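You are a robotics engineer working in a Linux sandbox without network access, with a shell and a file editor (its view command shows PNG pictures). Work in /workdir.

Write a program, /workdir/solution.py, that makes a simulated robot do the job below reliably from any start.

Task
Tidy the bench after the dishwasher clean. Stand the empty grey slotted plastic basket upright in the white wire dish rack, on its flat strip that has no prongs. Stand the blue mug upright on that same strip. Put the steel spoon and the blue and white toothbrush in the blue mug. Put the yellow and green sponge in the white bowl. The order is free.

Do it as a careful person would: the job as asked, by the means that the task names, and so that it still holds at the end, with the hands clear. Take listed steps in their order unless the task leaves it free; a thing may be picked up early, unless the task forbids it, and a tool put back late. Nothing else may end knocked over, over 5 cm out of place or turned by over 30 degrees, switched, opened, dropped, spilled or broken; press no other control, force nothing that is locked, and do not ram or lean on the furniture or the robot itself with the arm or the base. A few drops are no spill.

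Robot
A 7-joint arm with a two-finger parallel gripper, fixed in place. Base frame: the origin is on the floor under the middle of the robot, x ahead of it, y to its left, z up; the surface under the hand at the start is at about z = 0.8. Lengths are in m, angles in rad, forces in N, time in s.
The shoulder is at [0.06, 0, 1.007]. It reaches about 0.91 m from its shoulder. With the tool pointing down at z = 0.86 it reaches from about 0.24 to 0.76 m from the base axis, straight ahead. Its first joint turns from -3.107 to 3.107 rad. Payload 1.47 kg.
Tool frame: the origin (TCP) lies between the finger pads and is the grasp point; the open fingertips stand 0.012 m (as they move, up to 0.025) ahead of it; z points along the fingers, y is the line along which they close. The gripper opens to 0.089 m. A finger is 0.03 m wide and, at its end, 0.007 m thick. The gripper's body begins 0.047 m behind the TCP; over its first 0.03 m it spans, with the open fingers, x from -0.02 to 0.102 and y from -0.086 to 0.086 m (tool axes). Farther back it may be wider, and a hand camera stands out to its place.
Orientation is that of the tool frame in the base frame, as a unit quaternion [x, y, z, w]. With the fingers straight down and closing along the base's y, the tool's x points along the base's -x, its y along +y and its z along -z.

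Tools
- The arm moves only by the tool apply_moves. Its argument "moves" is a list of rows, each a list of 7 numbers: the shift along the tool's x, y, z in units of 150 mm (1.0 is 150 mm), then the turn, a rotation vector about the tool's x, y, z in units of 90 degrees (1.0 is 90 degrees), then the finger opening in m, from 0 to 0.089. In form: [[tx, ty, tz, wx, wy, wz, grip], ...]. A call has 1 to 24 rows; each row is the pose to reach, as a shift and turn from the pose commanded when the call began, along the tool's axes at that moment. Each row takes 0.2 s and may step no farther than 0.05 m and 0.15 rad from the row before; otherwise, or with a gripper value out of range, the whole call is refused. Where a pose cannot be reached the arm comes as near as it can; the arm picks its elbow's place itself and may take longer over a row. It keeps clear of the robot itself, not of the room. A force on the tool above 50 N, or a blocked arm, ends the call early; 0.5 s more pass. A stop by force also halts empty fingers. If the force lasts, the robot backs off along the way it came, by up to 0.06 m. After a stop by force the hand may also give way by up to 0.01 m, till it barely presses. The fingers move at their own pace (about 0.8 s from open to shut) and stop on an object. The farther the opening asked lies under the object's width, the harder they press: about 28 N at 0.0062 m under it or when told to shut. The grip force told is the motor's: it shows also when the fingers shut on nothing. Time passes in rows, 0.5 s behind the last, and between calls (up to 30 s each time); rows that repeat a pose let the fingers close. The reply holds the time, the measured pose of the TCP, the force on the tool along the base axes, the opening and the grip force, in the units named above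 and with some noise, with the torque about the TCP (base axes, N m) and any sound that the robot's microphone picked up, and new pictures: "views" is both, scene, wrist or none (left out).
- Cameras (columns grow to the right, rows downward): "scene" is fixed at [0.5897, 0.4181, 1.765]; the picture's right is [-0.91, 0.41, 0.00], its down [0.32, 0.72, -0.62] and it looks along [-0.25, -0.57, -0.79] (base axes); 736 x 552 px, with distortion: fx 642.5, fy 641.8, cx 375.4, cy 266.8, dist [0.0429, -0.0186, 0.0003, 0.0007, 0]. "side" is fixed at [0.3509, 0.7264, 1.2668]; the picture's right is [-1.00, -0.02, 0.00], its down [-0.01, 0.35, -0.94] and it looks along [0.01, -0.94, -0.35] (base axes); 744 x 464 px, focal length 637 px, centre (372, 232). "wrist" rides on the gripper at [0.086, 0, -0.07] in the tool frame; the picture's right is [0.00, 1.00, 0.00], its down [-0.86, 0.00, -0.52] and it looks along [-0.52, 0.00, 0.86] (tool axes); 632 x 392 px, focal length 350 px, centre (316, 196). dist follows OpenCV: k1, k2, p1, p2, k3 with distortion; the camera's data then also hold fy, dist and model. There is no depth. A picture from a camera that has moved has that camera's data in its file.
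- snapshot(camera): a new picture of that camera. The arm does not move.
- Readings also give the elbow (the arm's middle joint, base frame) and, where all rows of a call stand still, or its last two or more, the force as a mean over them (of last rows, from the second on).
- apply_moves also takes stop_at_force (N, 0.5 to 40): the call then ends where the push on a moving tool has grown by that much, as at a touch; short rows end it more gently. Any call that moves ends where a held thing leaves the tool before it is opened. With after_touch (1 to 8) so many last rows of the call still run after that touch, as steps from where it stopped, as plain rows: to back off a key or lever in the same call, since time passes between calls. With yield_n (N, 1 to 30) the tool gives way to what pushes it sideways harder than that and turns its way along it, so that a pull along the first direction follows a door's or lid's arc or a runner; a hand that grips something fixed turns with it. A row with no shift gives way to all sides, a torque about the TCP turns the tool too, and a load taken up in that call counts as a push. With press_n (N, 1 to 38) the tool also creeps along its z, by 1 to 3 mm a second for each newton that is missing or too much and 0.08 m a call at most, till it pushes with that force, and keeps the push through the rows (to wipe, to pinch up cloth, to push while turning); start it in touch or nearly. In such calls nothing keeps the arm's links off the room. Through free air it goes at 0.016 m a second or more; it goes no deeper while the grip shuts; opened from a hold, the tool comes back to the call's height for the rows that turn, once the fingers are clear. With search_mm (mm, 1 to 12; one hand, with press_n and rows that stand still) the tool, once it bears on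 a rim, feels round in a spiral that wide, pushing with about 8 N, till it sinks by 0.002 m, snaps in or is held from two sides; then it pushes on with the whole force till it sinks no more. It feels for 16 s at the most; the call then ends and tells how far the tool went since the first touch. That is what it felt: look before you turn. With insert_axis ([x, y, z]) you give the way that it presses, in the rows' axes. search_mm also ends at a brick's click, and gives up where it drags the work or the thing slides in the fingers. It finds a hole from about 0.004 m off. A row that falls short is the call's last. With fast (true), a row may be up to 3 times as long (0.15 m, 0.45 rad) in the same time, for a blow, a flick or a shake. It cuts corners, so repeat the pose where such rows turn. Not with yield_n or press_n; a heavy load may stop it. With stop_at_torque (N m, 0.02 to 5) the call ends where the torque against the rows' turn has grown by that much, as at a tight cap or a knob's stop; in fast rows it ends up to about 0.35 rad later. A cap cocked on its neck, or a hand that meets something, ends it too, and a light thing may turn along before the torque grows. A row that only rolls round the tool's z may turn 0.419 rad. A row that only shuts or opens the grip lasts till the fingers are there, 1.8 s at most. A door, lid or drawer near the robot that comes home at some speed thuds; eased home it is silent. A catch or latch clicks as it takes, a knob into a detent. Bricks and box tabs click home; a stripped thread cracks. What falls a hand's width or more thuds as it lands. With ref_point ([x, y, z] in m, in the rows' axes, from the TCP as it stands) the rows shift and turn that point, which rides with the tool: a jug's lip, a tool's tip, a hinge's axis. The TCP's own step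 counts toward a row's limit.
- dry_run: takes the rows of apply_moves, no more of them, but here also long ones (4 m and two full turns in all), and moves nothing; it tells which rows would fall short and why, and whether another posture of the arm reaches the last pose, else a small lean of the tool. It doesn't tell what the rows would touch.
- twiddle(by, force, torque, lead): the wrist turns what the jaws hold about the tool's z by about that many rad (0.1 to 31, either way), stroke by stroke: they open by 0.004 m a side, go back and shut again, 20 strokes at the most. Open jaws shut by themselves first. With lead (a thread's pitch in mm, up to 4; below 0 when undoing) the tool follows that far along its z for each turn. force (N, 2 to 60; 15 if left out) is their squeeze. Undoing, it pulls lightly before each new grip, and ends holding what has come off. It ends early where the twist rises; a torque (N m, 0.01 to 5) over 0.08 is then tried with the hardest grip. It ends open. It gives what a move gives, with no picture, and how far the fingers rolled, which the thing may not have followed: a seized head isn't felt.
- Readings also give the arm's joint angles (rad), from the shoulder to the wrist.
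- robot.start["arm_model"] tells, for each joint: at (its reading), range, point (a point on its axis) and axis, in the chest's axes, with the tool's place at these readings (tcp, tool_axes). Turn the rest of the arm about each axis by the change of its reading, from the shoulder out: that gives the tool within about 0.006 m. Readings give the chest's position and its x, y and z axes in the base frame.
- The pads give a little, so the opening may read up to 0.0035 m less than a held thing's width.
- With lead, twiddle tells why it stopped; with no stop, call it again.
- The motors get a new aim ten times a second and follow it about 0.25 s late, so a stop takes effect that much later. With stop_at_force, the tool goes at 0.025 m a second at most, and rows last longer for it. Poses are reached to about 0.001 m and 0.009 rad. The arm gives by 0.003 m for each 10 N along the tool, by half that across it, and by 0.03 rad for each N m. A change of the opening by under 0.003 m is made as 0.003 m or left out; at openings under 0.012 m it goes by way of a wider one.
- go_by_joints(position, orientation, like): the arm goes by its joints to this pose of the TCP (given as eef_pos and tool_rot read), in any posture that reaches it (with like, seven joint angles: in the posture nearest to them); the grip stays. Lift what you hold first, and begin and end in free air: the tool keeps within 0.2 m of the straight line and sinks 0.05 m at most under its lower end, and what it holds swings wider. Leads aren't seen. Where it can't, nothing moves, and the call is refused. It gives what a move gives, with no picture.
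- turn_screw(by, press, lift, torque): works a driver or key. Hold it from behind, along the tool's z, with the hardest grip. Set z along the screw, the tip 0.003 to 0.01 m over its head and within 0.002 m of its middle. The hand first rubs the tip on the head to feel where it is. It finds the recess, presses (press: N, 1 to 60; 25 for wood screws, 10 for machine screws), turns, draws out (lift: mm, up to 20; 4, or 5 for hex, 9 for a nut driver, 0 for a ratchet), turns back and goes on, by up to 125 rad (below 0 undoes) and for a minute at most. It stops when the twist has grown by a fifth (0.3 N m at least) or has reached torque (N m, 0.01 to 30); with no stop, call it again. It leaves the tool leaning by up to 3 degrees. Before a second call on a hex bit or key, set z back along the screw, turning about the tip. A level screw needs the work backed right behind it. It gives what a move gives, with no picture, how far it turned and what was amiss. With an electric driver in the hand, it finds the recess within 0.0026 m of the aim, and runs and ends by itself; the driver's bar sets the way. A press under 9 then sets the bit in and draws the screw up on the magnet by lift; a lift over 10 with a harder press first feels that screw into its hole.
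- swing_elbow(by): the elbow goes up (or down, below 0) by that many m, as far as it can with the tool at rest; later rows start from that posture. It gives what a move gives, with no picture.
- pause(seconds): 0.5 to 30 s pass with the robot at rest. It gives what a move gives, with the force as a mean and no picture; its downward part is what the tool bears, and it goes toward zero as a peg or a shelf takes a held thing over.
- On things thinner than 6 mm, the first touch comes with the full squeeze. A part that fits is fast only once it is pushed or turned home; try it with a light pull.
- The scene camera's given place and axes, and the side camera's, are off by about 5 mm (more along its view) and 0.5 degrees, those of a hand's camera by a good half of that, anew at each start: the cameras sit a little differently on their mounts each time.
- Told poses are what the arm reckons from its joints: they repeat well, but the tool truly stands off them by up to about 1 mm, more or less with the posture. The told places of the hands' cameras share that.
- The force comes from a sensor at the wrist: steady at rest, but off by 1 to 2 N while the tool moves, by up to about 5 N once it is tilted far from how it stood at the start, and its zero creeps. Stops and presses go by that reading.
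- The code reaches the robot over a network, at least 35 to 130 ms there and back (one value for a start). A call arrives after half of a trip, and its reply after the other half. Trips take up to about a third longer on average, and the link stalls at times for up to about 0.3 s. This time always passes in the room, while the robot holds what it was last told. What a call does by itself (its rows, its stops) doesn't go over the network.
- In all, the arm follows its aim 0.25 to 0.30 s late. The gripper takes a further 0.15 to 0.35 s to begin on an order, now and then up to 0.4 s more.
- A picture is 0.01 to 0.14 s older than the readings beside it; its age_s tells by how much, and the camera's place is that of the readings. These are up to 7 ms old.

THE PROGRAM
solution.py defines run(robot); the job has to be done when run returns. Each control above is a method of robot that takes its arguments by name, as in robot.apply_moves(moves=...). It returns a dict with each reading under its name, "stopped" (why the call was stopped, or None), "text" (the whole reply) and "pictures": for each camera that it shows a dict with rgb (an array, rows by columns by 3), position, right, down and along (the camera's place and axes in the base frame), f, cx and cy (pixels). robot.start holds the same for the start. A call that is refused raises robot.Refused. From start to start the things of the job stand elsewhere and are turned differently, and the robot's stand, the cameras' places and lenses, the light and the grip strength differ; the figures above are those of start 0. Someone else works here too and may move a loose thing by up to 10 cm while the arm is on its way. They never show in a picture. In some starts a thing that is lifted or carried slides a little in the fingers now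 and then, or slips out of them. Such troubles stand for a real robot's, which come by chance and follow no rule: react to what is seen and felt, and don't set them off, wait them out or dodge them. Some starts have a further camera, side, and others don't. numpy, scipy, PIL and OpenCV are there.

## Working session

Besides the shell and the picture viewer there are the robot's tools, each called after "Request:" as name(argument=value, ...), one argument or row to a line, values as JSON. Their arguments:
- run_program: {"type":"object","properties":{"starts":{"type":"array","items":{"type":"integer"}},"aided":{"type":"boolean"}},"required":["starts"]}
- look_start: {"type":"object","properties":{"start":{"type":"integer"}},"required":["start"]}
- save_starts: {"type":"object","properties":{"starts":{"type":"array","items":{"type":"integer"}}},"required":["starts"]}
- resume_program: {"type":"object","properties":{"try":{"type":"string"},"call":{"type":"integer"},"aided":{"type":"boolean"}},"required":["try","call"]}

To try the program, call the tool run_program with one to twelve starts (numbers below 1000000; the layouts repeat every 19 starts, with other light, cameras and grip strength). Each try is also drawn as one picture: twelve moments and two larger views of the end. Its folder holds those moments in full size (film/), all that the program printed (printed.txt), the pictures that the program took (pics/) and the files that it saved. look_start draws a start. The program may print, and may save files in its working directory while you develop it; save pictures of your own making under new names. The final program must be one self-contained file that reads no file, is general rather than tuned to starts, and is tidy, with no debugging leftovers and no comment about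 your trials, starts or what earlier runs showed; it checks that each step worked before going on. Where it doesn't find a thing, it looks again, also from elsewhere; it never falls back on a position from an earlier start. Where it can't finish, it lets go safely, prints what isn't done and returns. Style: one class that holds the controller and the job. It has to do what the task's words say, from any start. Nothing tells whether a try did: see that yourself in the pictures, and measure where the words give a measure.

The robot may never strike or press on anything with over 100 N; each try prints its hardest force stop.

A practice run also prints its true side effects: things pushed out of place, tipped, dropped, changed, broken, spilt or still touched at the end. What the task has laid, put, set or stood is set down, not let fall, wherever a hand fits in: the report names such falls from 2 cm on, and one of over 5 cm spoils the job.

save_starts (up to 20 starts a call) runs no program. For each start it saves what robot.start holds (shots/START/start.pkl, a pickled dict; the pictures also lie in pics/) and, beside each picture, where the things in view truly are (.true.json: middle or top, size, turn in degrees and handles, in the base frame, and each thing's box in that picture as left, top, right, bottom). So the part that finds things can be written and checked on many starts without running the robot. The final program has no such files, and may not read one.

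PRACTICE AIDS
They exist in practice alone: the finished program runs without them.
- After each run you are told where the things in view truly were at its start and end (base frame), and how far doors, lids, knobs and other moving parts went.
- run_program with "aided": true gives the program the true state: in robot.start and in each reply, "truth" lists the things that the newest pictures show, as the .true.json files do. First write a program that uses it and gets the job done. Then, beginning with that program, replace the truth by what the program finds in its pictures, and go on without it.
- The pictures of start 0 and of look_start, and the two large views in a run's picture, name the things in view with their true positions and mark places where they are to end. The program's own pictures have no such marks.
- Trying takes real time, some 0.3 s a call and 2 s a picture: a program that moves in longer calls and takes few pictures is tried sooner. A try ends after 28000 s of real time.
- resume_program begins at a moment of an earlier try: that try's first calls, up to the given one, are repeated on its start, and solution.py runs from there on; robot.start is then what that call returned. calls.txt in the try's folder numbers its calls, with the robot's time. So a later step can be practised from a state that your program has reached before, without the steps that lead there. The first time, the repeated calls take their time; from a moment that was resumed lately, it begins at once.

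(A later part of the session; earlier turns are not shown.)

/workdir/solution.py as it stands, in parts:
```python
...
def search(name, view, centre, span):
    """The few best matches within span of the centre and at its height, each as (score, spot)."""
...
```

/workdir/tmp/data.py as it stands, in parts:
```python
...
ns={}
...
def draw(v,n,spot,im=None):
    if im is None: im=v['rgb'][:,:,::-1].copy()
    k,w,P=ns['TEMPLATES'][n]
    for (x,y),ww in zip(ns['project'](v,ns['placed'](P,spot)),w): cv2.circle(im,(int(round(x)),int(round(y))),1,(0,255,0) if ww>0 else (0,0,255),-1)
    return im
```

```bash
cd /workdir && cat src/a_geometry.py; cat tmp/data.py
```

```text
"""Tidies the bench: basket and mug onto the rack's flat strip, the sponge into the bowl, and the
spoon and the toothbrush into the mug.

Things are found by matching outlines of known size to the colours in the cameras' pictures.
Each step is planned from a fresh look, checked by another look, and repeated if need be.

A pose is [x, y, z, yaw, pitch, roll]: with all angles zero the fingers point down and the camera
side of the hand points along x; pitch swings the fingers toward the camera side.
A spot is [x, y, z, yaw]: where a thing's foot stands and how the thing is turned.
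A route is a list of poses, and a plan is a route with its cost, as (cost, route).
"""

import contextlib
import itertools

import cv2
import numpy as np
from scipy.spatial.distance import cdist
from scipy.spatial.transform import Rotation

BENCH = 0.8                     # height of the bench top
WORKSPACE = np.array([0.45, 0.0, BENCH])
SHOULDER = np.array([0.06, 0.0, 1.007])
WIDE = 0.089                    # full opening of the fingers
TIP = 0.025                     # nearly shut fingertips stand this far ahead of the TCP
PINCH = 0.019                   # a utensil taken off the bench lies this far ahead of the TCP
CLEAR = 1.08                    # an empty hand at this height passes over all things of the job
MAX_TWIST = np.radians(176)     # the hand's yaw against the direction of the arm
UPRIGHT = np.radians(80)        # the hand's pitch while it carries a utensil
ATTEMPTS = 5                    # tries for each step before the next one is taken up

# The sizes of the things; heights count from a thing's foot.
RACK_FLOOR = 0.024
RACK_RIM = 0.122
STRIP = 0.083                   # the flat strip's middle line, from the middle of the rack
WIRE_PITCH = 0.03
CROSS_WIRES = np.r_[np.linspace(-0.174, 0.094, 10), 0.144, 0.174]
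HOOPS = np.linspace(-0.168, 0.102, 10)
HOOP_HEIGHT = 0.097
BASKET_RIM = 0.106
BASKET_HANDLE = 0.175
MUG_RADIUS = 0.039
MUG_HEIGHT = 0.095
MUG_FLOOR = 0.007
BOWL_RADIUS = 0.075
BOWL_HEIGHT = 0.068
BOWL_FLOOR = 0.025              # where the sponge comes to rest
SPONGE_HEIGHT = 0.032
HALF_UTENSIL = 0.095
UTENSILS = {"spoon": 0.135, "toothbrush": 0.128}    # how far from its lower end each is held


# ---- Geometry

def wrap(angle):
    return (angle + np.pi) % (2 * np.pi) - np.pi


def heading(yaw):
    return np.array([np.cos(yaw), np.sin(yaw), 0.0])


def apart(a, b):
    """The level distance between two points, spots or poses."""
    return np.linalg.norm(a[:2] - b[:2])


def azimuth(point):
    return np.arctan2(point[1] - SHOULDER[1], point[0] - SHOULDER[0])


def radius(point):
    return apart(point, SHOULDER)


def axes(pose):
    """The tool's axes at a pose, as the columns of a matrix."""
    return Rotation.from_euler("ZYX", [pose[3], -pose[4], pose[5] + np.pi]).as_matrix()


def pose_from(position, rotation):
    yaw, pitch, roll = rotation.as_euler("ZYX")
    return np.array([*position, yaw, -pitch, wrap(roll - np.pi)])


def alike(a, b):
    """Whether two poses are much the same."""
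    return np.linalg.norm(a[:3] - b[:3]) < 0.025 and np.abs(axes(a) - axes(b)).max() < 0.15


def shifted(pose, by):
    return pose + np.r_[by, 0, 0, 0]


def raised(pose, by):
    return shifted(pose, [0, 0, by])


def backed(pose, by):
    """The pose drawn back along the fingers."""
    return shifted(pose, -by * axes(pose)[:, 2])


def at_height(pose, z):
    return np.r_[pose[:2], z, pose[3:]]


def carried(points, pose):
    """Points of the tool's frame, in the base frame."""
    return np.asarray(points) @ axes(pose).T + pose[:3]


def placed(points, spot):
    """Points of a thing's own frame, in the base frame."""
    c, s = np.cos(spot[3]), np.sin(spot[3])
    return np.asarray(points) @ np.array([[c, s, 0], [-s, c, 0], [0, 0, 1]]) + spot[:3]


def relative(point, spot):
    """A base-frame point in a thing's own frame."""
    return placed(point[:3] - spot[:3], [0, 0, 0, -spot[3]])


def lower_end(length, swing=0.0):
    """The tool-frame place of a utensil's end, so far from the pinch and swung about it."""
    return np.array([-length * np.cos(swing), 0, PINCH + length * np.sin(swing)])


def holding_at(point, end, yaw, pitch):
    """The pose that brings a tool-frame place to a point."""
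    pose = np.r_[point, yaw, pitch, 0]
    return shifted(pose, -axes(pose) @ end)


def reseated(pose, length, slide, swing):
    """The pose changed so as to make up for a utensil's slide and swing in the fingers."""
    point = carried(lower_end(length), pose)
    return holding_at(point, lower_end(length + slide, swing), pose[3], pose[4] - swing)


def twist_of(pose):
    """The hand's yaw against the direction of the arm."""
    return wrap(pose[3] - azimuth(pose))


def to_polar(pose):
    return np.array([azimuth(pose), radius(pose), pose[2], twist_of(pose), pose[4], pose[5]])


def from_polar(polar):
    x, y, _ = SHOULDER + polar[1] * heading(polar[0])
    return np.array([x, y, polar[2], polar[3] + polar[0], polar[4], polar[5]])


def between(start, goal, step, turn):
    """Poses from start to goal that swing round the shoulder and never wind the wrist up."""
    a, b = to_polar(start), to_polar(goal)
    swing, outward, upward, twist, pitch, roll = b - a
    length = np.linalg.norm([swing * max(a[1], b[1]), outward, upward])
    angle = np.linalg.norm([swing + twist, pitch, roll])
    count = int(max(length / step, angle / turn)) + 1
    return [from_polar(a + (b - a) * k / count) for k in range(1, count + 1)]


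def along_route(route, step, turn):
    """The poses of a route after its first, no farther apart than the step and the turn."""
    return [pose for start, goal in zip(route, route[1:]) for pose in between(start, goal, step, turn)]


def wrist_of(pose):
    return carried([0, 0, -0.247], pose)


def stretch(pose):
    """How far the wrist is from the shoulder at a pose; the straight arm spans 0.649 m."""
    fingers = axes(pose)[:, 2]
    wrist = wrist_of(pose) - SHOULDER
    along = wrist @ fingers
    return np.hypot(along, np.linalg.norm(wrist - along * fingers) - 0.076)


def eased(pose):
    """The pose made easy to reach: moved out if too near the robot, leaned out if too far.

    The lean also keeps the wrist from rising over the back of the bench, where shelves hang.
    """
    polar = to_polar(pose)
    polar[1] = max(polar[1], np.interp(pose[2], [0.83, 0.87, 0.95, 1.1], [0.22, 0.26, 0.29, 0.33]))
    sideways = heading(polar[0] - np.pi / 2)
    for lean in np.radians(np.arange(0, 46, 2.5)):
        turned = Rotation.from_rotvec(lean * sideways) * Rotation.from_matrix(axes(pose))
        result = pose_from(from_polar(polar)[:3], turned)
        wrist = wrist_of(result)
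        if stretch(result) < 0.622 and (radius(wrist) < 0.56 or wrist[2] < 1.26):
            break
    return result


def line(*corners, step=0.008):
    """Points along the straight pieces that join the corners."""
    corners = np.array(corners, float)
    return np.vstack([np.linspace(a, b, int(np.linalg.norm(b - a) / step) + 2)
                      for a, b in zip(corners, corners[1:])])


def rectangle(x, y, z, step=0.008):
    return line((x, y, z), (-x, y, z), (-x, -y, z), (x, -y, z), (x, y, z), step=step)


def ring(r, z, count=36):
    angles = np.arange(count) * 2 * np.pi / count
    return np.column_stack([r * np.cos(angles), r * np.sin(angles), np.full(count, z)])


def beside(points, by):
    """The points shifted to either side."""
    return np.vstack([points + np.array(by), points - np.array(by)])


# The outlines that the hand has to keep clear of, each in its thing's own frame.
OUTLINES = {
    "rack": np.vstack([rectangle(0.207, 0.157, z) for z in (0.02, 0.07, RACK_RIM)]
                      + [line((x, 0, HOOP_HEIGHT), (x, 0.095, HOOP_HEIGHT)) for x in HOOPS]),
    "basket": np.vstack([rectangle(0.098, 0.045, z) for z in (0.01, 0.04, 0.08, BASKET_RIM)]
                        + [line((-0.103, 0, 0.12), (-0.103, 0, 0.135), (-0.05, 0, 0.18),
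                                (0.05, 0, 0.18), (0.103, 0, 0.135), (0.103, 0, 0.12))]),
    "mug": np.vstack([ring(MUG_RADIUS, z) for z in (0.01, 0.035, 0.065, MUG_HEIGHT)]
                     + [line((0.045, 0, 0.085), (0.075, 0, 0.075), (0.075, 0, 0.03))]),
    "bowl": np.vstack([ring(BOWL_RADIUS, BOWL_HEIGHT, 60), ring(0.06, 0.035)]),
    "sponge": np.vstack([rectangle(0.045, 0.03, z) for z in (0.01, SPONGE_HEIGHT)]),
    "spoon": line((-HALF_UTENSIL, 0, 0.008), (HALF_UTENSIL, 0, 0.008)),
    "toothbrush": line((-HALF_UTENSIL, 0, 0.008), (HALF_UTENSIL, 0, 0.008)),
    "leaning utensil": line((0.075, -0.03, 0.165), (0.035, 0, MUG_HEIGHT), (0.075, 0.03, 0.165)),
}


def fingertip(opening):
    """How far the fingertips stand ahead of the TCP."""
    return TIP - 1.6 * opening ** 2


def clearance(pose, opening, points):
    """The gap between the hand and the nearest of the points; below 0 if one lies inside it."""
    half = opening / 2
    boxes = np.array([
        [[-0.015, half, -0.02], [0.015, half + 0.011, fingertip(opening)]],     # finger
        [[-0.016, half, -0.047], [0.016, half + 0.035, -0.015]],                # knuckle
        [[-0.02, -0.1, -0.08], [0.025, half + 0.042, -0.047]],                  # palm
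        [[-0.063, -0.1, -0.16], [0.045, 0.06, -0.08]],                          # body
        [[-0.05, -0.1, -0.3], [0.05, 0.05, -0.16]],                             # wrist
        [[0.045, -0.1, -0.11], [0.105, 0.022, -0.058]],                         # camera
    ])
    local = (points - pose[:3]) @ axes(pose)
    local[:, 1] = np.abs(local[:, 1])
    outside = np.maximum(boxes[:, :1] - local, local - boxes[:, 1:])
    gaps = np.linalg.norm(np.maximum(outside, 0), axis=2) + np.minimum(outside.max(axis=2), 0)
    return gaps.min()


def crowding(pose, opening, points, margin=0.025):
    """A cost that grows as the hand comes nearer to the points than the margin."""
    return 4 * (max(margin - clearance(pose, opening, points), 0) / margin) ** 2


import sys,glob,json,pickle,os
sys.path.insert(0,'/workdir'); sys.path.insert(0,'/workdir/tmp')
import numpy as np, cv2
ns={}
exec(open('/workdir/src/a_geometry.py').read(),ns)
src=open('/workdir/src/z_aided.py').read()
exec(src[:src.index('class Aided')],ns)
true_spots=ns['true_spots']
def start(s):
    d=pickle.load(open(f'/workdir/shots/{s}/start.pkl','rb'))
    T=true_spots([t for f in glob.glob(f'/workdir/shots/{s}/pics/*.true.json') for t in json.load(open(f))['things']])
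    return d,T
def runpics(path):
    st,log=pickle.load(open(path+'/log.pkl','rb')); out=[]; last=st
    for i,(n,k,r) in enumerate(log):
        if 'gripper_width' in r: last=r
        for c,p in r.get('pictures',{}).items():
            out.append(dict(i=i+1,cam=c,pic=p,T=true_spots(r.get('truth',[])),state=last))
    return st,out
exec(open('/workdir/src/b_vision.py').read(),ns)
from scipy.spatial.transform import Rotation
def view(pic,state,cam='wrist',rack=None):
    hid=()
    if cam=='wrist': hid=ns['finger_outlines'](ns['pose_from'](state['eef_pos'],Rotation.from_quat(state['tool_rot'])),state['gripper_width'])
    if rack is not None: hid=list(hid)+[ns['placed'](ns['OUTLINES']['rack'],rack)]
    return ns['masked'](ns['classify'](pic),*hid)
SYM={'basket':2,'sponge':2,'bowl':1000}
def err(n,s,t):
    k=SYM.get(n,1); return np.linalg.norm(s[:2]-t[:2])*1000, abs(np.degrees(ns['wrap']((s[3]-t[3])*k)/k))
def draw(v,n,spot,im=None):
    if im is None: im=v['rgb'][:,:,::-1].copy()
    k,w,P=ns['TEMPLATES'][n]
    for (x,y),ww in zip(ns['project'](v,ns['placed'](P,spot)),w): cv2.circle(im,(int(round(x)),int(round(y))),1,(0,255,0) if ww>0 else (0,0,255),-1)
    return im
```

View /workdir/runs/031_start92/pics/052_wrist.png

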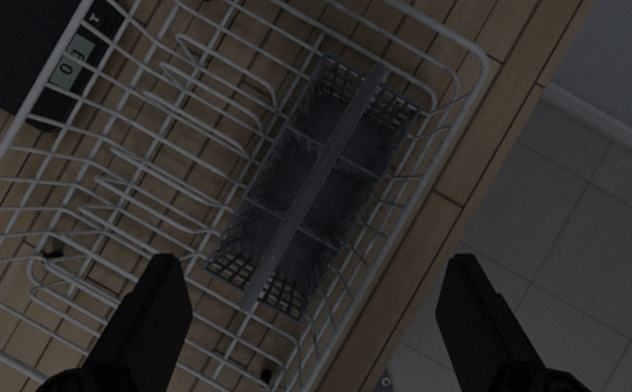

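```bash
cd /workdir && cat runs/031_start92/pics/052_wrist.json; sed -n 45,60p runs/031_start92/calls.txt; cat runs/031_start92/printed.txt; ls runs/031_start92/pics | grep png | tr '\n' ' '; ls tmp
```

```text
{"position": [0.4067, -0.6052, 1.2046], "right": [-0.8696, -0.4937, 0.0026], "down": [-0.4937, 0.8696, -0.003], "along": [-0.0007, -0.0039, -1.0], "f": 349.9, "cx": 316.0, "cy": 196.0, "age_s": 0.105}45 92.1 s go_by_joints
46 92.9 s apply_moves
47 93.0 s snapshot
48 95.8 s apply_moves
49 96.6 s apply_moves
50 96.6 s snapshot
51 101.9 s apply_moves
52 103.8 s go_by_joints
53 104.6 s apply_moves
54 104.7 s snapshot
55 111.2 s apply_moves
56 112.2 s apply_moves
57 114.7 s go_by_joints
58 115.5 s apply_moves
59 115.6 s snapshot
60 120.3 s apply_moves
Not done: the basket on the rack's strip (the basket is nowhere to be seen).
000_scene.png 000_side.png 000_wrist.png 005_wrist.png 010_wrist.png 014_wrist.png 016_wrist.png 021_wrist.png 025_wrist.png 028_wrist.png 031_wrist.png 047_wrist.png 052_wrist.png 053_scene.png 054_side.png 059_wrist.png 062_wrist.png 067_wrist.png 073_wrist.png 078_wrist.png 083_wrist.png 087_wrist.png 092_wrist.png 098_wrist.png 103_wrist.png 106_wrist.png 109_wrist.png 126_wrist.png 129_wrist.png 133_wrist.png 137_wrist.png 142_wrist.png 144_wrist.png 150_wrist.png 159_wrist.png 162_wrist.png 165_wrist.png 166_scene.png 169_wrist.png 172_wrist.png 175_wrist.png 186_wrist.png 189_wrist.png 194_wrist.png 196_wrist.png 215_wrist.png 218_wrist.png 221_wrist.png 225_wrist.png 228_wrist.png 233_wrist.png 245_wrist.png 248_wrist.png 249_scene.png 250_side.png 253_wrist.png 257_wrist.png 261_wrist.png 267_wrist.png 271_wrist.png 275_wrist.png 279_wrist.png 284_wrist.png 289_wrist.png 292_wrist.png 296_wrist.png 299_wrist.png 302_wrist.png 305_wrist.png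 a.jpg
a.png
b52.py
baremap.py
c_job_aided.py
calib.py
calib2.py
data.py
dbg.py
dev.py
early.py
equiv.py
exp1.py
exp_head.py
inhand.py
kin.py
m_scene_0.jpg
m_scene_12.jpg
m_scene_18.jpg
m_scene_6.jpg
m_wrist_0.jpg
m_wrist_10.jpg
mkexp.sh
mont.py
moved.py
mugdata.pkl
mugfit.py
mugs.py
mugvar.py
nudges.py
pivots.py
plantest.py
plantest2.py
r57.png
r65.png
rep.sh
report.py
rk.py
rk2.out
rk2.py
rolled.py
sheet.py
sprel.py
starts.pkl
t2.py
t_false.py
t_global.py
t_local.py
t_rack.py
t_rack2.py
tip.py
trace.py
var.py
```

```bash
cd /workdir && cat tmp/b52.py; cat > tmp/b92.py <<'EOF'
from data import *
def load(path):
    p=json.load(open(path+'.json')); p['rgb']=cv2.imread(path+'.png')[:,:,::-1].copy()
    for k in ('position','right','down','along'): p[k]=np.array(p[k])
    return p
if __name__=='__main__':
  for f in ('052_wrist','248_wrist'):
    v=ns['classify'](load('/workdir/runs/031_start92/pics/'+f))
    res=[ns['refine']('basket',v,s) for _,s in ns['search']('basket',v,np.array([0.41,-0.61,0.824]),0.13)]
    for sc,s in res[:3]: print(f,round(sc,3),np.round(s,3))
    sc,s=ns['best_of'](res)
    k,w,P=ns['TEMPLATES']['basket']
    sh=ns['sample'](v,ns['placed'](P,s)[None])[0][np.arange(len(k)),k]
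    i=0
    while i<len(k):
        j=i
        while j<len(k) and k[j]==k[i] and w[j]==w[i]: j+=1
        print('  part',k[i],round(w[i]*(j-i),2),round(sh[i:j].mean(),2)); i=j
    im=draw(v,'basket',s,np.clip(v['rgb'][:,:,::-1]*2.0,0,255).astype(np.uint8))
    m=v['maps']
    cv2.imwrite('/workdir/tmp/a_%s.jpg'%f,np.vstack([np.hstack([im,cv2.cvtColor((m[...,0]*255).astype(np.uint8),cv2.COLOR_GRAY2BGR)]),np.hstack([cv2.cvtColor((m[...,i]*255).astype(np.uint8),cv2.COLOR_GRAY2BGR) for i in (1,2)])]))
EOF
cd tmp && python3 b92.py
```

```text
import sys,pickle
sys.path.insert(0,'/workdir')
from solution import *
np.set_printoptions(precision=2,suppress=True,linewidth=200)
class R: pass
r=R(); r.start=pickle.load(open('runs/011_start52/log.pkl','rb'))[0]
j=BenchTidier(r)
j.known={'rack':np.array([.86,-.091,.8,5.498]),'basket':np.array([.624,.196,.8,.709]),'bowl':np.array([.763,.326,.8,0]),'mug':np.array([.438,.28,.8,1.33])}
j.choose_slots(); print(j.slots, j.on_strip(j.slots['basket']), radius(j.on_strip(j.slots['basket'])))
def best(plans):
    for c,route in sorted(plans,key=lambda p:p[0]):
        print(f'{c:.2f}',np.degrees(route[1][4]).round(), np.array([stretch(p) for p in route])*1000//1, np.degrees([to_polar(p)[3] for p in route]).round(), j.reachable(route))
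j.best=best
j.plan_basket(j.known['basket'])
def best(plans):
    for c,route in sorted(plans,key=lambda p:p[0])[:2]:
        print('route')
        joints=j.posture(route[0])
        for s,g in zip(route,route[1:]):
            for p in between(s,g,.06,.2):
                joints=j.follow(joints,p); print(to_polar(p),joints)
                if joints is None: break
            if joints is None: break
j.best=best
j.plan_basket(j.known['basket'])
052_wrist 0.432 [ 0.542 -0.523  0.824  3.171]
052_wrist 0.382 [ 0.414 -0.726  0.824  0.017]
052_wrist 0.406 [ 0.543 -0.628  0.824  3.171]
  part 2 0.35 0.91
  part 0 0.35 0.81
  part 0 -0.35 0.46
  part 0 -0.2 0.62
  part 2 0.15 0.39
  part 1 0.35 0.17
  part 1 -0.35 0.18
  part 1 0.35 0.25
  part 1 -0.35 0.08
248_wrist 0.762 [ 0.413 -0.609  0.824  1.566]
248_wrist 0.632 [ 0.413 -0.638  0.824  1.566]
248_wrist 0.559 [ 0.413 -0.578  0.824  1.567]
  part 2 0.35 0.97
  part 0 0.35 0.94
  part 0 -0.35 0.31
  part 0 -0.2 0.59
  part 2 0.15 1.0
  part 1 0.35 0.38
  part 1 -0.35 0.1
  part 1 0.35 0.34
  part 1 -0.35 0.13
```

View /workdir/tmp/a_052_wrist.jpg

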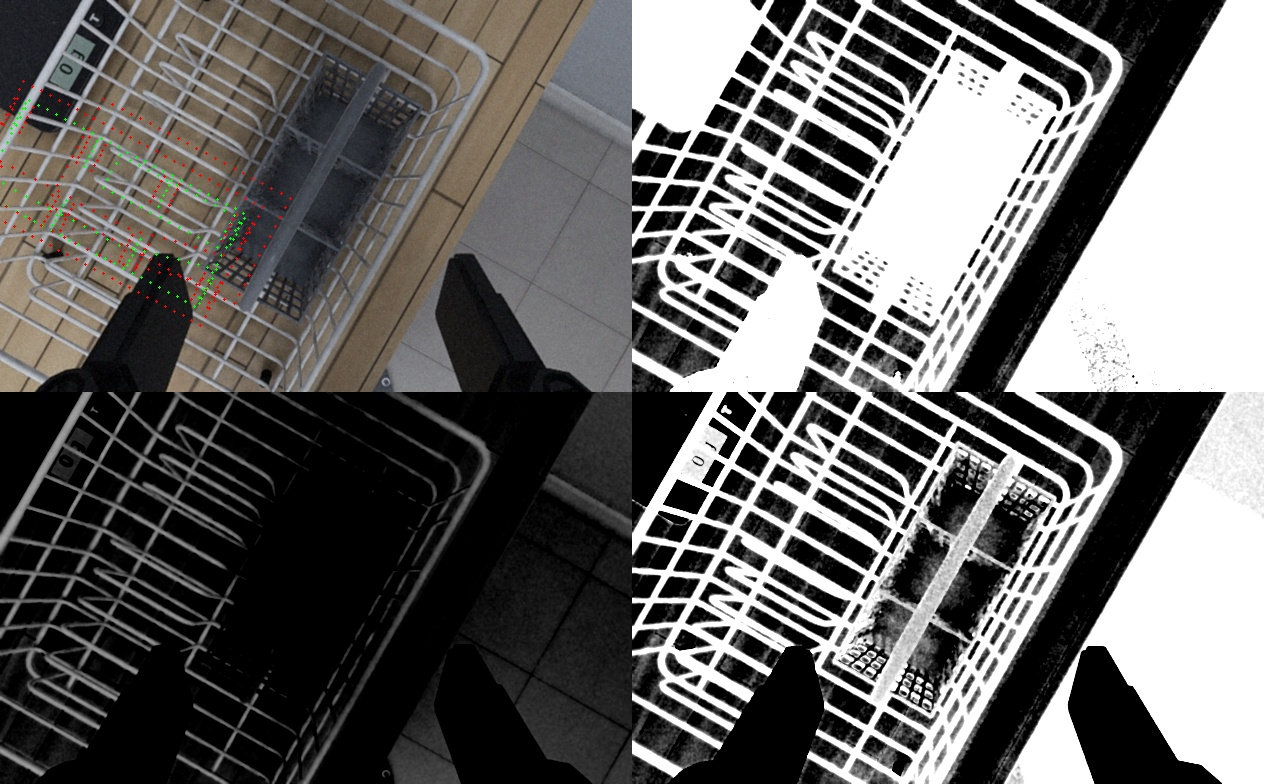

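View /workdir/tmp/a_248_wrist.jpg

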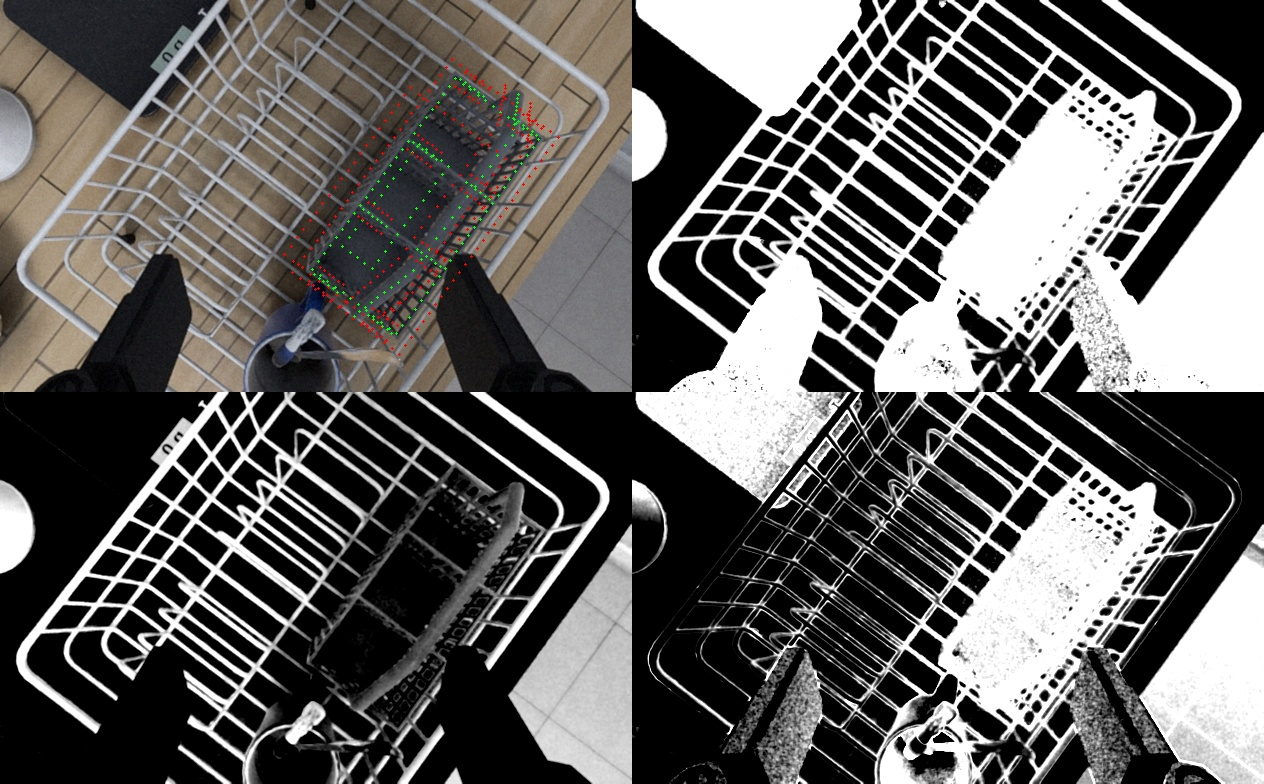

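```bash
cd /workdir/tmp && cat > dark.py <<'EOF'
import glob,cv2,numpy as np,pickle
rows=[]
files=[f for r in ('026','027','028','029','030','031') for f in sorted(glob.glob(f'/workdir/runs/{r}_*/pics/*.png'))]
print(len(files))
for f in files:
    rgb=cv2.imread(f)[::2,::2,::-1]
    logs=np.log(cv2.GaussianBlur(rgb.astype(np.float32),(0,0),0.5)+4)
    red,green,blue=logs.transpose(2,0,1)
    warmth,greenness,light=red-blue,green-(red+blue)/2,logs.mean(axis=2)
    hue=(warmth>0.22)&(warmth<0.7)&(abs(greenness-0.03)<0.1)
    out=[f]
    for thr in (4.2,3.4):
        w=hue&(light>thr)
        out+= [w.mean(), np.median(light[w]) if w.mean()>0.03 else np.nan, np.median(warmth[w]) if w.mean()>0.03 else np.nan]
    out+=list(np.percentile(light,[50,75,90,98]))
    rows.append(out)
pickle.dump(rows,open('dark.pkl','wb'))
A=np.array([r[1:] for r in rows],float)
print('fallback old',np.isnan(A[:,1]).sum(),'new',np.isnan(A[:,4]).sum())
d=np.where(np.isnan(A[:,1]),4.9,A[:,1])-np.where(np.isnan(A[:,4]),4.9,A[:,4])
print(np.percentile(d,[0,1,50,90,95,99,99.9,100]).round(2))
for i in np.argsort(-d)[:45]: print(rows[i][0][14:],np.round(A[i],2))
print('wood light',np.nanpercentile(A[:,4],[0,0.1,1,5,50,95,100]).round(2))
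print('fallback new:')
for i in np.where(np.isnan(A[:,4]))[0][:30]: print(rows[i][0][14:],np.round(A[i],2))
EOF
python3 dark.py
```

```text
1125
fallback old 5 new 3
[0.   0.   0.01 0.05 0.11 0.27 0.84 0.91]
031_start92/pics/052_wrist.png [0.03  nan  nan 0.32 3.99 0.28 4.02 4.14 4.29 4.47]
031_start92/pics/233_wrist.png [0.01  nan  nan 0.14 4.04 0.29 4.18 4.28 4.33 4.48]
028_start72/pics/098_wrist.png [0.09 5.04 0.34 0.15 4.38 0.34 4.1  4.79 5.12 5.29]
028_start72/pics/100_wrist.png [0.09 5.01 0.34 0.16 4.45 0.34 4.17 4.85 5.18 5.37]
027_start72/pics/105_wrist.png [0.18 5.01 0.35 0.25 4.53 0.34 4.36 4.98 5.23 5.36]
027_start72/pics/096_wrist.png [0.2  4.97 0.35 0.26 4.57 0.34 4.45 4.96 5.21 5.33]
031_start92/pics/031_wrist.png [0.09 4.38 0.24 0.37 4.03 0.29 4.04 4.41 4.5  4.59]
027_start72/pics/098_wrist.png [0.18 4.96 0.35 0.23 4.65 0.35 4.4  4.91 5.19 5.31]
031_start92/pics/014_wrist.png [0.11 4.37 0.25 0.34 4.08 0.28 4.17 4.43 4.52 4.61]
031_start92/pics/005_wrist.png [0.03 4.24 0.26 0.45 3.95 0.28 4.   4.15 4.3  4.5 ]
031_start92/pics/010_wrist.png [0.19 4.43 0.25 0.42 4.15 0.28 4.16 4.44 4.54 4.63]
031_start92/pics/025_wrist.png [0.2  4.43 0.26 0.45 4.16 0.28 4.15 4.45 4.53 4.61]
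031_start92/pics/126_wrist.png [0.05 4.26 0.26 0.35 4.   0.28 3.92 4.11 4.27 4.46]
031_start92/pics/028_wrist.png [0.12 4.32 0.25 0.36 4.08 0.28 4.11 4.38 4.49 4.58]
031_start92/pics/016_wrist.png [0.13 4.29 0.25 0.43 4.05 0.28 4.02 4.28 4.44 4.52]
031_start92/pics/067_wrist.png [0.06 4.23 0.26 0.36 3.99 0.28 3.96 4.12 4.24 4.4 ]
031_start92/pics/133_wrist.png [0.14 4.3  0.25 0.39 4.07 0.28 4.05 4.3  4.42 4.54]
031_start92/pics/000_wrist.png [0.11 4.31 0.26 0.35 4.08 0.28 4.03 4.2  4.39 4.5 ]
031_start92/pics/098_wrist.png [0.08 4.28 0.26 0.38 4.06 0.28 4.02 4.19 4.35 4.53]
031_start92/pics/162_wrist.png [0.15 4.3  0.25 0.4  4.09 0.28 4.02 4.29 4.39 4.47]
031_start92/pics/175_wrist.png [0.32 4.34 0.25 0.74 4.13 0.28 4.06 4.29 4.39 4.44]
031_start92/pics/047_wrist.png [0.1  4.28 0.27 0.38 4.07 0.28 4.03 4.21 4.36 4.55]
027_start72/pics/100_wrist.png [0.19 5.04 0.35 0.23 4.83 0.34 4.48 4.98 5.26 5.39]
028_start72/pics/102_wrist.png [0.32 4.88 0.35 0.37 4.68 0.35 4.56 5.06 5.23 5.33]
031_start92/pics/129_wrist.png [0.13 4.29 0.26 0.38 4.09 0.28 4.04 4.22 4.33 4.48]
031_start92/pics/021_wrist.png [0.21 4.37 0.26 0.46 4.17 0.28 4.14 4.37 4.51 4.6 ]
031_start92/pics/159_wrist.png [0.21 4.42 0.26 0.4  4.23 0.27 4.19 4.46 4.56 4.64]
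031_start92/pics/296_wrist.png [0.18 4.34 0.26 0.41 4.14 0.28 4.08 4.35 4.44 4.52]
031_start92/pics/261_wrist.png [0.13 4.3  0.26 0.35 4.11 0.28 4.07 4.22 4.35 4.48]
031_start92/pics/299_wrist.png [0.19 4.34 0.26 0.41 4.15 0.28 4.09 4.36 4.45 4.53]
031_start92/pics/228_wrist.png [0.2  4.42 0.25 0.38 4.23 0.26 3.92 4.38 4.46 4.53]
031_start92/pics/215_wrist.png [0.14 4.29 0.26 0.39 4.1  0.28 4.05 4.23 4.34 4.48]
027_start72/pics/103_wrist.png [0.18 5.02 0.35 0.21 4.84 0.34 4.45 4.96 5.24 5.37]
031_start92/pics/302_wrist.png [0.15 4.3  0.26 0.39 4.12 0.28 4.07 4.25 4.35 4.48]
031_start92/pics/165_wrist.png [0.16 4.33 0.26 0.38 4.14 0.28 4.1  4.27 4.39 4.53]
031_start92/pics/248_wrist.png [0.11 4.28 0.27 0.36 4.1  0.28 4.01 4.21 4.36 4.55]
031_start92/pics/137_wrist.png [0.19 4.43 0.25 0.34 4.25 0.27 4.24 4.48 4.56 4.64]
031_start92/pics/078_wrist.png [0.12 4.36 0.25 0.25 4.18 0.26 4.12 4.35 4.47 4.56]
031_start92/pics/305_wrist.png [0.18 4.34 0.26 0.39 4.17 0.28 4.12 4.3  4.4  4.54]
031_start92/pics/092_wrist.png [0.11 4.36 0.26 0.23 4.19 0.28 4.31 4.45 4.55 4.73]
031_start92/pics/292_wrist.png [0.19 4.35 0.26 0.39 4.19 0.28 4.14 4.32 4.42 4.57]
031_start92/pics/186_wrist.png [0.19 4.36 0.26 0.39 4.19 0.28 4.14 4.33 4.42 4.57]
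031_start92/pics/245_wrist.png [0.19 4.35 0.26 0.39 4.19 0.28 4.14 4.32 4.42 4.57]
031_start92/pics/218_wrist.png [0.19 4.36 0.26 0.39 4.2  0.27 4.15 4.33 4.43 4.57]
031_start92/pics/271_wrist.png [0.11 4.33 0.25 0.24 4.17 0.27 4.12 4.35 4.45 4.52]
wood light [3.95 3.99 4.08 4.32 4.89 5.12 5.28]
fallback new:
031_start92/pics/000_side.png [0.    nan  nan 0.    nan  nan 4.89 5.11 5.22 5.39]
031_start92/pics/054_side.png [0.    nan  nan 0.    nan  nan 4.89 5.12 5.22 5.4 ]
031_start92/pics/250_side.png [0.    nan  nan 0.    nan  nan 4.9  5.11 5.22 5.4 ]
```

```bash
cd /workdir && ls shots | sort -n | tr '\n' ' '; echo; ls -d runs/*/pics | wc -l; ls runs/*/pics/000_wrist.png | wc -l; df -h /workdir | tail -1; du -sh runs shots
```

```text
0 1 2 3 4 5 6 7 8 9 10 11 12 13 14 15 16 17 18 19 
131
119
/dev/vda        252G  9.0G   73G  12% /
7.3G	runs
87M	shots
```

Request:
save_starts(
  starts=[1000,1001,1002,1003,1004,1005,1006,1007,1008,1009,1010,1011,1012,1013,1014,1015,1016,1017,1018,1019],
)

```text
shots/1000: start.pkl, pics/000_scene.true.json, pics/000_wrist.true.json, pics/000_side.true.json
shots/1001: start.pkl, pics/000_scene.true.json, pics/000_wrist.true.json, pics/000_side.true.json
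shots/1002: start.pkl, pics/000_scene.true.json, pics/000_wrist.true.json, pics/000_side.true.json
shots/1003: start.pkl, pics/000_scene.true.json, pics/000_wrist.true.json, pics/000_side.true.json
shots/1004: start.pkl, pics/000_scene.true.json, pics/000_wrist.true.json, pics/000_side.true.json
shots/1005: start.pkl, pics/000_scene.true.json, pics/000_wrist.true.json, pics/000_side.true.json
shots/1006: start.pkl, pics/000_scene.true.json, pics/000_wrist.true.json, pics/000_side.true.json
shots/1007: start.pkl, pics/000_scene.true.json, pics/000_wrist.true.json, pics/000_side.true.json
shots/1008: start.pkl, pics/000_scene.true.json, pics/000_wrist.true.json, pics/000_side.true.json
shots/1009: start.pkl, pics/000_scene.true.json, pics/000_wrist.true.json, pics/000_side.true.json
shots/1010: start.pkl, pics/000_scene.true.json, pics/000_wrist.true.json, pics/000_side.true.json
shots/1011: start.pkl, pics/000_scene.true.json, pics/000_wrist.true.json, pics/000_side.true.json
shots/1012: start.pkl, pics/000_scene.true.json, pics/000_wrist.true.json, pics/000_side.true.json
shots/1013: start.pkl, pics/000_scene.true.json, pics/000_wrist.true.json, pics/000_side.true.json
shots/1014: start.pkl, pics/000_scene.true.json, pics/000_wrist.true.json, pics/000_side.true.json
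shots/1015: start.pkl, pics/000_scene.true.json, pics/000_wrist.true.json, pics/000_side.true.json
shots/1016: start.pkl, pics/000_scene.true.json, pics/000_wrist.true.json, pics/000_side.true.json
shots/1017: start.pkl, pics/000_scene.true.json, pics/000_wrist.true.json, pics/000_side.true.json
shots/1018: start.pkl, pics/000_scene.true.json, pics/000_wrist.true.json, pics/000_side.true.json
shots/1019: start.pkl, pics/000_scene.true.json, pics/000_wrist.true.json, pics/000_side.true.json
```

Request:
save_starts(
  starts=[1020,1021,1022,1023,1024,1025,1026,1027,1028,1029,1030,1031,1032,1033,1034,1035,1036,1037,1038,1039],
)

```text
shots/1020: start.pkl, pics/000_scene.true.json, pics/000_wrist.true.json, pics/000_side.true.json
shots/1021: start.pkl, pics/000_scene.true.json, pics/000_wrist.true.json, pics/000_side.true.json
shots/1022: start.pkl, pics/000_scene.true.json, pics/000_wrist.true.json, pics/000_side.true.json
shots/1023: start.pkl, pics/000_scene.true.json, pics/000_wrist.true.json, pics/000_side.true.json
shots/1024: start.pkl, pics/000_scene.true.json, pics/000_wrist.true.json, pics/000_side.true.json
shots/1025: start.pkl, pics/000_scene.true.json, pics/000_wrist.true.json, pics/000_side.true.json
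shots/1026: start.pkl, pics/000_scene.true.json, pics/000_wrist.true.json, pics/000_side.true.json
shots/1027: start.pkl, pics/000_scene.true.json, pics/000_wrist.true.json, pics/000_side.true.json
shots/1028: start.pkl, pics/000_scene.true.json, pics/000_wrist.true.json, pics/000_side.true.json
shots/1029: start.pkl, pics/000_scene.true.json, pics/000_wrist.true.json, pics/000_side.true.json
shots/1030: start.pkl, pics/000_scene.true.json, pics/000_wrist.true.json, pics/000_side.true.json
shots/1031: start.pkl, pics/000_scene.true.json, pics/000_wrist.true.json, pics/000_side.true.json
shots/1032: start.pkl, pics/000_scene.true.json, pics/000_wrist.true.json, pics/000_side.true.json
shots/1033: start.pkl, pics/000_scene.true.json, pics/000_wrist.true.json, pics/000_side.true.json
shots/1034: start.pkl, pics/000_scene.true.json, pics/000_wrist.true.json, pics/000_side.true.json
shots/1035: start.pkl, pics/000_scene.true.json, pics/000_wrist.true.json, pics/000_side.true.json
shots/1036: start.pkl, pics/000_scene.true.json, pics/000_wrist.true.json, pics/000_side.true.json
shots/1037: start.pkl, pics/000_scene.true.json, pics/000_wrist.true.json, pics/000_side.true.json
shots/1038: start.pkl, pics/000_scene.true.json, pics/000_wrist.true.json, pics/000_side.true.json
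shots/1039: start.pkl, pics/000_scene.true.json, pics/000_wrist.true.json, pics/000_side.true.json
```

Request:
save_starts(
  starts=[1040,1041,1042,1043,1044,1045,1046,1047,1048,1049,1050,1051,1052,1053,1054,1055,1056,1057,1058,1059],
)

```text
shots/1040: start.pkl, pics/000_scene.true.json, pics/000_wrist.true.json, pics/000_side.true.json
shots/1041: start.pkl, pics/000_scene.true.json, pics/000_wrist.true.json, pics/000_side.true.json
shots/1042: start.pkl, pics/000_scene.true.json, pics/000_wrist.true.json, pics/000_side.true.json
shots/1043: start.pkl, pics/000_scene.true.json, pics/000_wrist.true.json, pics/000_side.true.json
shots/1044: start.pkl, pics/000_scene.true.json, pics/000_wrist.true.json, pics/000_side.true.json
shots/1045: start.pkl, pics/000_scene.true.json, pics/000_wrist.true.json, pics/000_side.true.json
shots/1046: start.pkl, pics/000_scene.true.json, pics/000_wrist.true.json, pics/000_side.true.json
shots/1047: start.pkl, pics/000_scene.true.json, pics/000_wrist.true.json, pics/000_side.true.json
shots/1048: start.pkl, pics/000_scene.true.json, pics/000_wrist.true.json, pics/000_side.true.json
shots/1049: start.pkl, pics/000_scene.true.json, pics/000_wrist.true.json, pics/000_side.true.json
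shots/1050: start.pkl, pics/000_scene.true.json, pics/000_wrist.true.json, pics/000_side.true.json
shots/1051: start.pkl, pics/000_scene.true.json, pics/000_wrist.true.json, pics/000_side.true.json
shots/1052: start.pkl, pics/000_scene.true.json, pics/000_wrist.true.json, pics/000_side.true.json
shots/1053: start.pkl, pics/000_scene.true.json, pics/000_wrist.true.json, pics/000_side.true.json
shots/1054: start.pkl, pics/000_scene.true.json, pics/000_wrist.true.json, pics/000_side.true.json
shots/1055: start.pkl, pics/000_scene.true.json, pics/000_wrist.true.json, pics/000_side.true.json
shots/1056: start.pkl, pics/000_scene.true.json, pics/000_wrist.true.json, pics/000_side.true.json
shots/1057: start.pkl, pics/000_scene.true.json, pics/000_wrist.true.json, pics/000_side.true.json
shots/1058: start.pkl, pics/000_scene.true.json, pics/000_wrist.true.json, pics/000_side.true.json
shots/1059: start.pkl, pics/000_scene.true.json, pics/000_wrist.true.json, pics/000_side.true.json
```

Request:
save_starts(
  starts=[1060,1061,1062,1063,1064,1065,1066,1067,1068,1069,1070,1071,1072,1073,1074,1075,1076,1077,1078,1079],
)

```text
shots/1060: start.pkl, pics/000_scene.true.json, pics/000_wrist.true.json, pics/000_side.true.json
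shots/1061: start.pkl, pics/000_scene.true.json, pics/000_wrist.true.json, pics/000_side.true.json
shots/1062: start.pkl, pics/000_scene.true.json, pics/000_wrist.true.json, pics/000_side.true.json
shots/1063: start.pkl, pics/000_scene.true.json, pics/000_wrist.true.json, pics/000_side.true.json
shots/1064: start.pkl, pics/000_scene.true.json, pics/000_wrist.true.json, pics/000_side.true.json
shots/1065: start.pkl, pics/000_scene.true.json, pics/000_wrist.true.json, pics/000_side.true.json
shots/1066: start.pkl, pics/000_scene.true.json, pics/000_wrist.true.json, pics/000_side.true.json
shots/1067: start.pkl, pics/000_scene.true.json, pics/000_wrist.true.json, pics/000_side.true.json
shots/1068: start.pkl, pics/000_scene.true.json, pics/000_wrist.true.json, pics/000_side.true.json
shots/1069: start.pkl, pics/000_scene.true.json, pics/000_wrist.true.json, pics/000_side.true.json
shots/1070: start.pkl, pics/000_scene.true.json, pics/000_wrist.true.json, pics/000_side.true.json
shots/1071: start.pkl, pics/000_scene.true.json, pics/000_wrist.true.json, pics/000_side.true.json
shots/1072: start.pkl, pics/000_scene.true.json, pics/000_wrist.true.json, pics/000_side.true.json
shots/1073: start.pkl, pics/000_scene.true.json, pics/000_wrist.true.json, pics/000_side.true.json
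shots/1074: start.pkl, pics/000_scene.true.json, pics/000_wrist.true.json, pics/000_side.true.json
shots/1075: start.pkl, pics/000_scene.true.json, pics/000_wrist.true.json, pics/000_side.true.json
shots/1076: start.pkl, pics/000_scene.true.json, pics/000_wrist.true.json, pics/000_side.true.json
shots/1077: start.pkl, pics/000_scene.true.json, pics/000_wrist.true.json, pics/000_side.true.json
shots/1078: start.pkl, pics/000_scene.true.json, pics/000_wrist.true.json, pics/000_side.true.json
shots/1079: start.pkl, pics/000_scene.true.json, pics/000_wrist.true.json, pics/000_side.true.json
```

```bash
cd /workdir/tmp && cat > casts.py <<'EOF'
import glob,cv2,numpy as np,re
seen={}
for f in sorted(glob.glob('/workdir/runs/*/pics/000_*.png'))+sorted(glob.glob('/workdir/shots/*/pics/000_*.png')):
    m=re.search(r'(?:start|shots/)(\d+)[^/]*/pics/000_(\w+)\.png',f)
    if m: seen[(m[2],int(m[1]))]=f
for cam in ('wrist','scene','side'):
    rows=[]
    for (c,s),f in seen.items():
        if c!=cam: continue
        rgb=cv2.imread(f)[:,:,::-1]
        logs=np.log(cv2.GaussianBlur(rgb.astype(np.float32),(0,0),0.7)+4)
        red,green,blue=logs.transpose(2,0,1)
        warmth,greenness,light=red-blue,green-(red+blue)/2,logs.mean(axis=2)
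        p90=np.percentile(light,90)
        w=(warmth>0.12)&(warmth<0.8)&(abs(greenness-0.03)<0.12)&(light>p90-1)
        old=(warmth>0.22)&(warmth<0.7)&(abs(greenness-0.03)<0.1)&(light>4.2)
        if w.mean()<0.03: rows.append([s,w.mean(),np.nan,np.nan,np.nan,p90,old.mean()]); continue
        rows.append([s,w.mean(),np.median(warmth[w]),np.median(greenness[w]),np.median(light[w]),p90,old.mean()])
    A=np.array(rows); print(cam,len(A))
    for j,n in enumerate(['share','warmth','green','light','p90','oldshare'],1):
        print('  ',n,np.nanpercentile(A[:,j],[0,2,10,50,90,98,100]).round(2),'lowest',A[np.argsort(A[:,j])[:5],0].astype(int),'highest',A[np.argsort(-A[:,j])[:5],0].astype(int))
EOF
python3 casts.py; cmp /workdir/solution.py /workdir/runs/031_start92/solution.py && echo same
```

```text
wrist 178
   share [0.29 0.32 0.38 0.53 0.63 0.75 0.86] lowest [1002   30   97 1077   85] highest [39  5 34  6  3]
   warmth [0.18 0.22 0.26 0.32 0.37 0.4  0.44] lowest [1049 1032 1045 1066   97] highest [   5   34 1007 1076    3]
   green [-0.01  0.01  0.02  0.03  0.05  0.06  0.07] lowest [  39    5   71   86 1053] highest [  23 1042   22 1014   26]
   light [4.09 4.68 4.77 4.94 5.1  5.18 5.3 ] lowest [  92   87   31   19 1031] highest [  47   53 1066 1061 1068]
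   p90 [4.39 4.94 5.02 5.17 5.3  5.38 5.44] lowest [  92   87   63 1036 1059] highest [  47 1068   53 1061   48]
   oldshare [0.07 0.17 0.31 0.45 0.56 0.62 0.66] lowest [1049 1032   92   97 1066] highest [   5   34   15 1031   24]
scene 178
   share [0.17 0.22 0.26 0.34 0.46 0.68 0.84] lowest [1060 1066   94   17 1056] highest [1065 1018 1063 1026   73]
   warmth [0.18 0.21 0.25 0.31 0.36 0.39 0.41] lowest [1073 1060 1041   28 1072] highest [16 80 73 43 65]
   green [-0.01 -0.    0.01  0.03  0.05  0.06  0.06] lowest [1065 1016   80 1066 1063] highest [1007 1040   66   75 1006]
   light [4.62 4.68 4.78 4.9  5.03 5.11 5.2 ] lowest [  17 1015 1059 1046 1043] highest [  58   28 1029 1063 1053]
   p90 [4.9  5.03 5.11 5.23 5.33 5.39 5.45] lowest [1059 1002 1078 1028   19] highest [  58 1063   18 1071   28]
   oldshare [0.04 0.11 0.2  0.29 0.37 0.42 0.48] lowest [1073 1060 1066 1072 1041] highest [1018 1065 1063   15 1005]
side 178
   share [0.09 0.11 0.15 0.21 0.27 0.51 0.65] lowest [97  1  5  2 94] highest [  13 1062   34   57 1043]
   warmth [0.14 0.16 0.24 0.32 0.36 0.38 0.41] lowest [  13   92   53   61 1062] highest [1079    3   63   40    4]
   green [-0.03  0.    0.02  0.04  0.05  0.06  0.08] lowest [  34 1028   13 1078    4] highest [  61 1018 1026 1059   26]
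   light [4.71 4.77 4.83 4.93 5.08 5.15 5.18] lowest [1059 1002   90 1017   17] highest [  28 1024   32 1041   24]
   p90 [4.99 5.04 5.09 5.21 5.31 5.37 5.43] lowest [1059 1015 1031   82   86] highest [  32 1003 1024 1030   24]
   oldshare [0.   0.03 0.12 0.18 0.22 0.24 0.31] lowest [92 53 61 70 97] highest [  12 1079 1022   34   78]
same
```

```bash
cd /workdir && python3 - <<'EOF'
import cv2,numpy as np,glob
def f(s,c):
    g=glob.glob(f'shots/{s}/pics/000_{c}.png') or sorted(glob.glob(f'runs/*_start{s}/pics/000_{c}.png'))
    im=cv2.resize(cv2.imread(g[-1]),(400,260),interpolation=cv2.INTER_AREA); cv2.putText(im,f'{s} {c}',(5,18),0,0.6,(0,0,255),2); return im
rows=[[(1049,'wrist'),(1032,'wrist'),(1045,'wrist')],[(1073,'scene'),(1060,'scene'),(92,'side')],[(1007,'wrist'),(1066,'wrist'),(92,'wrist')]]
cv2.imwrite('tmp/a.jpg',np.vstack([np.hstack([f(*a) for a in r]) for r in rows]))
EOF
```

```text
(no output)
```

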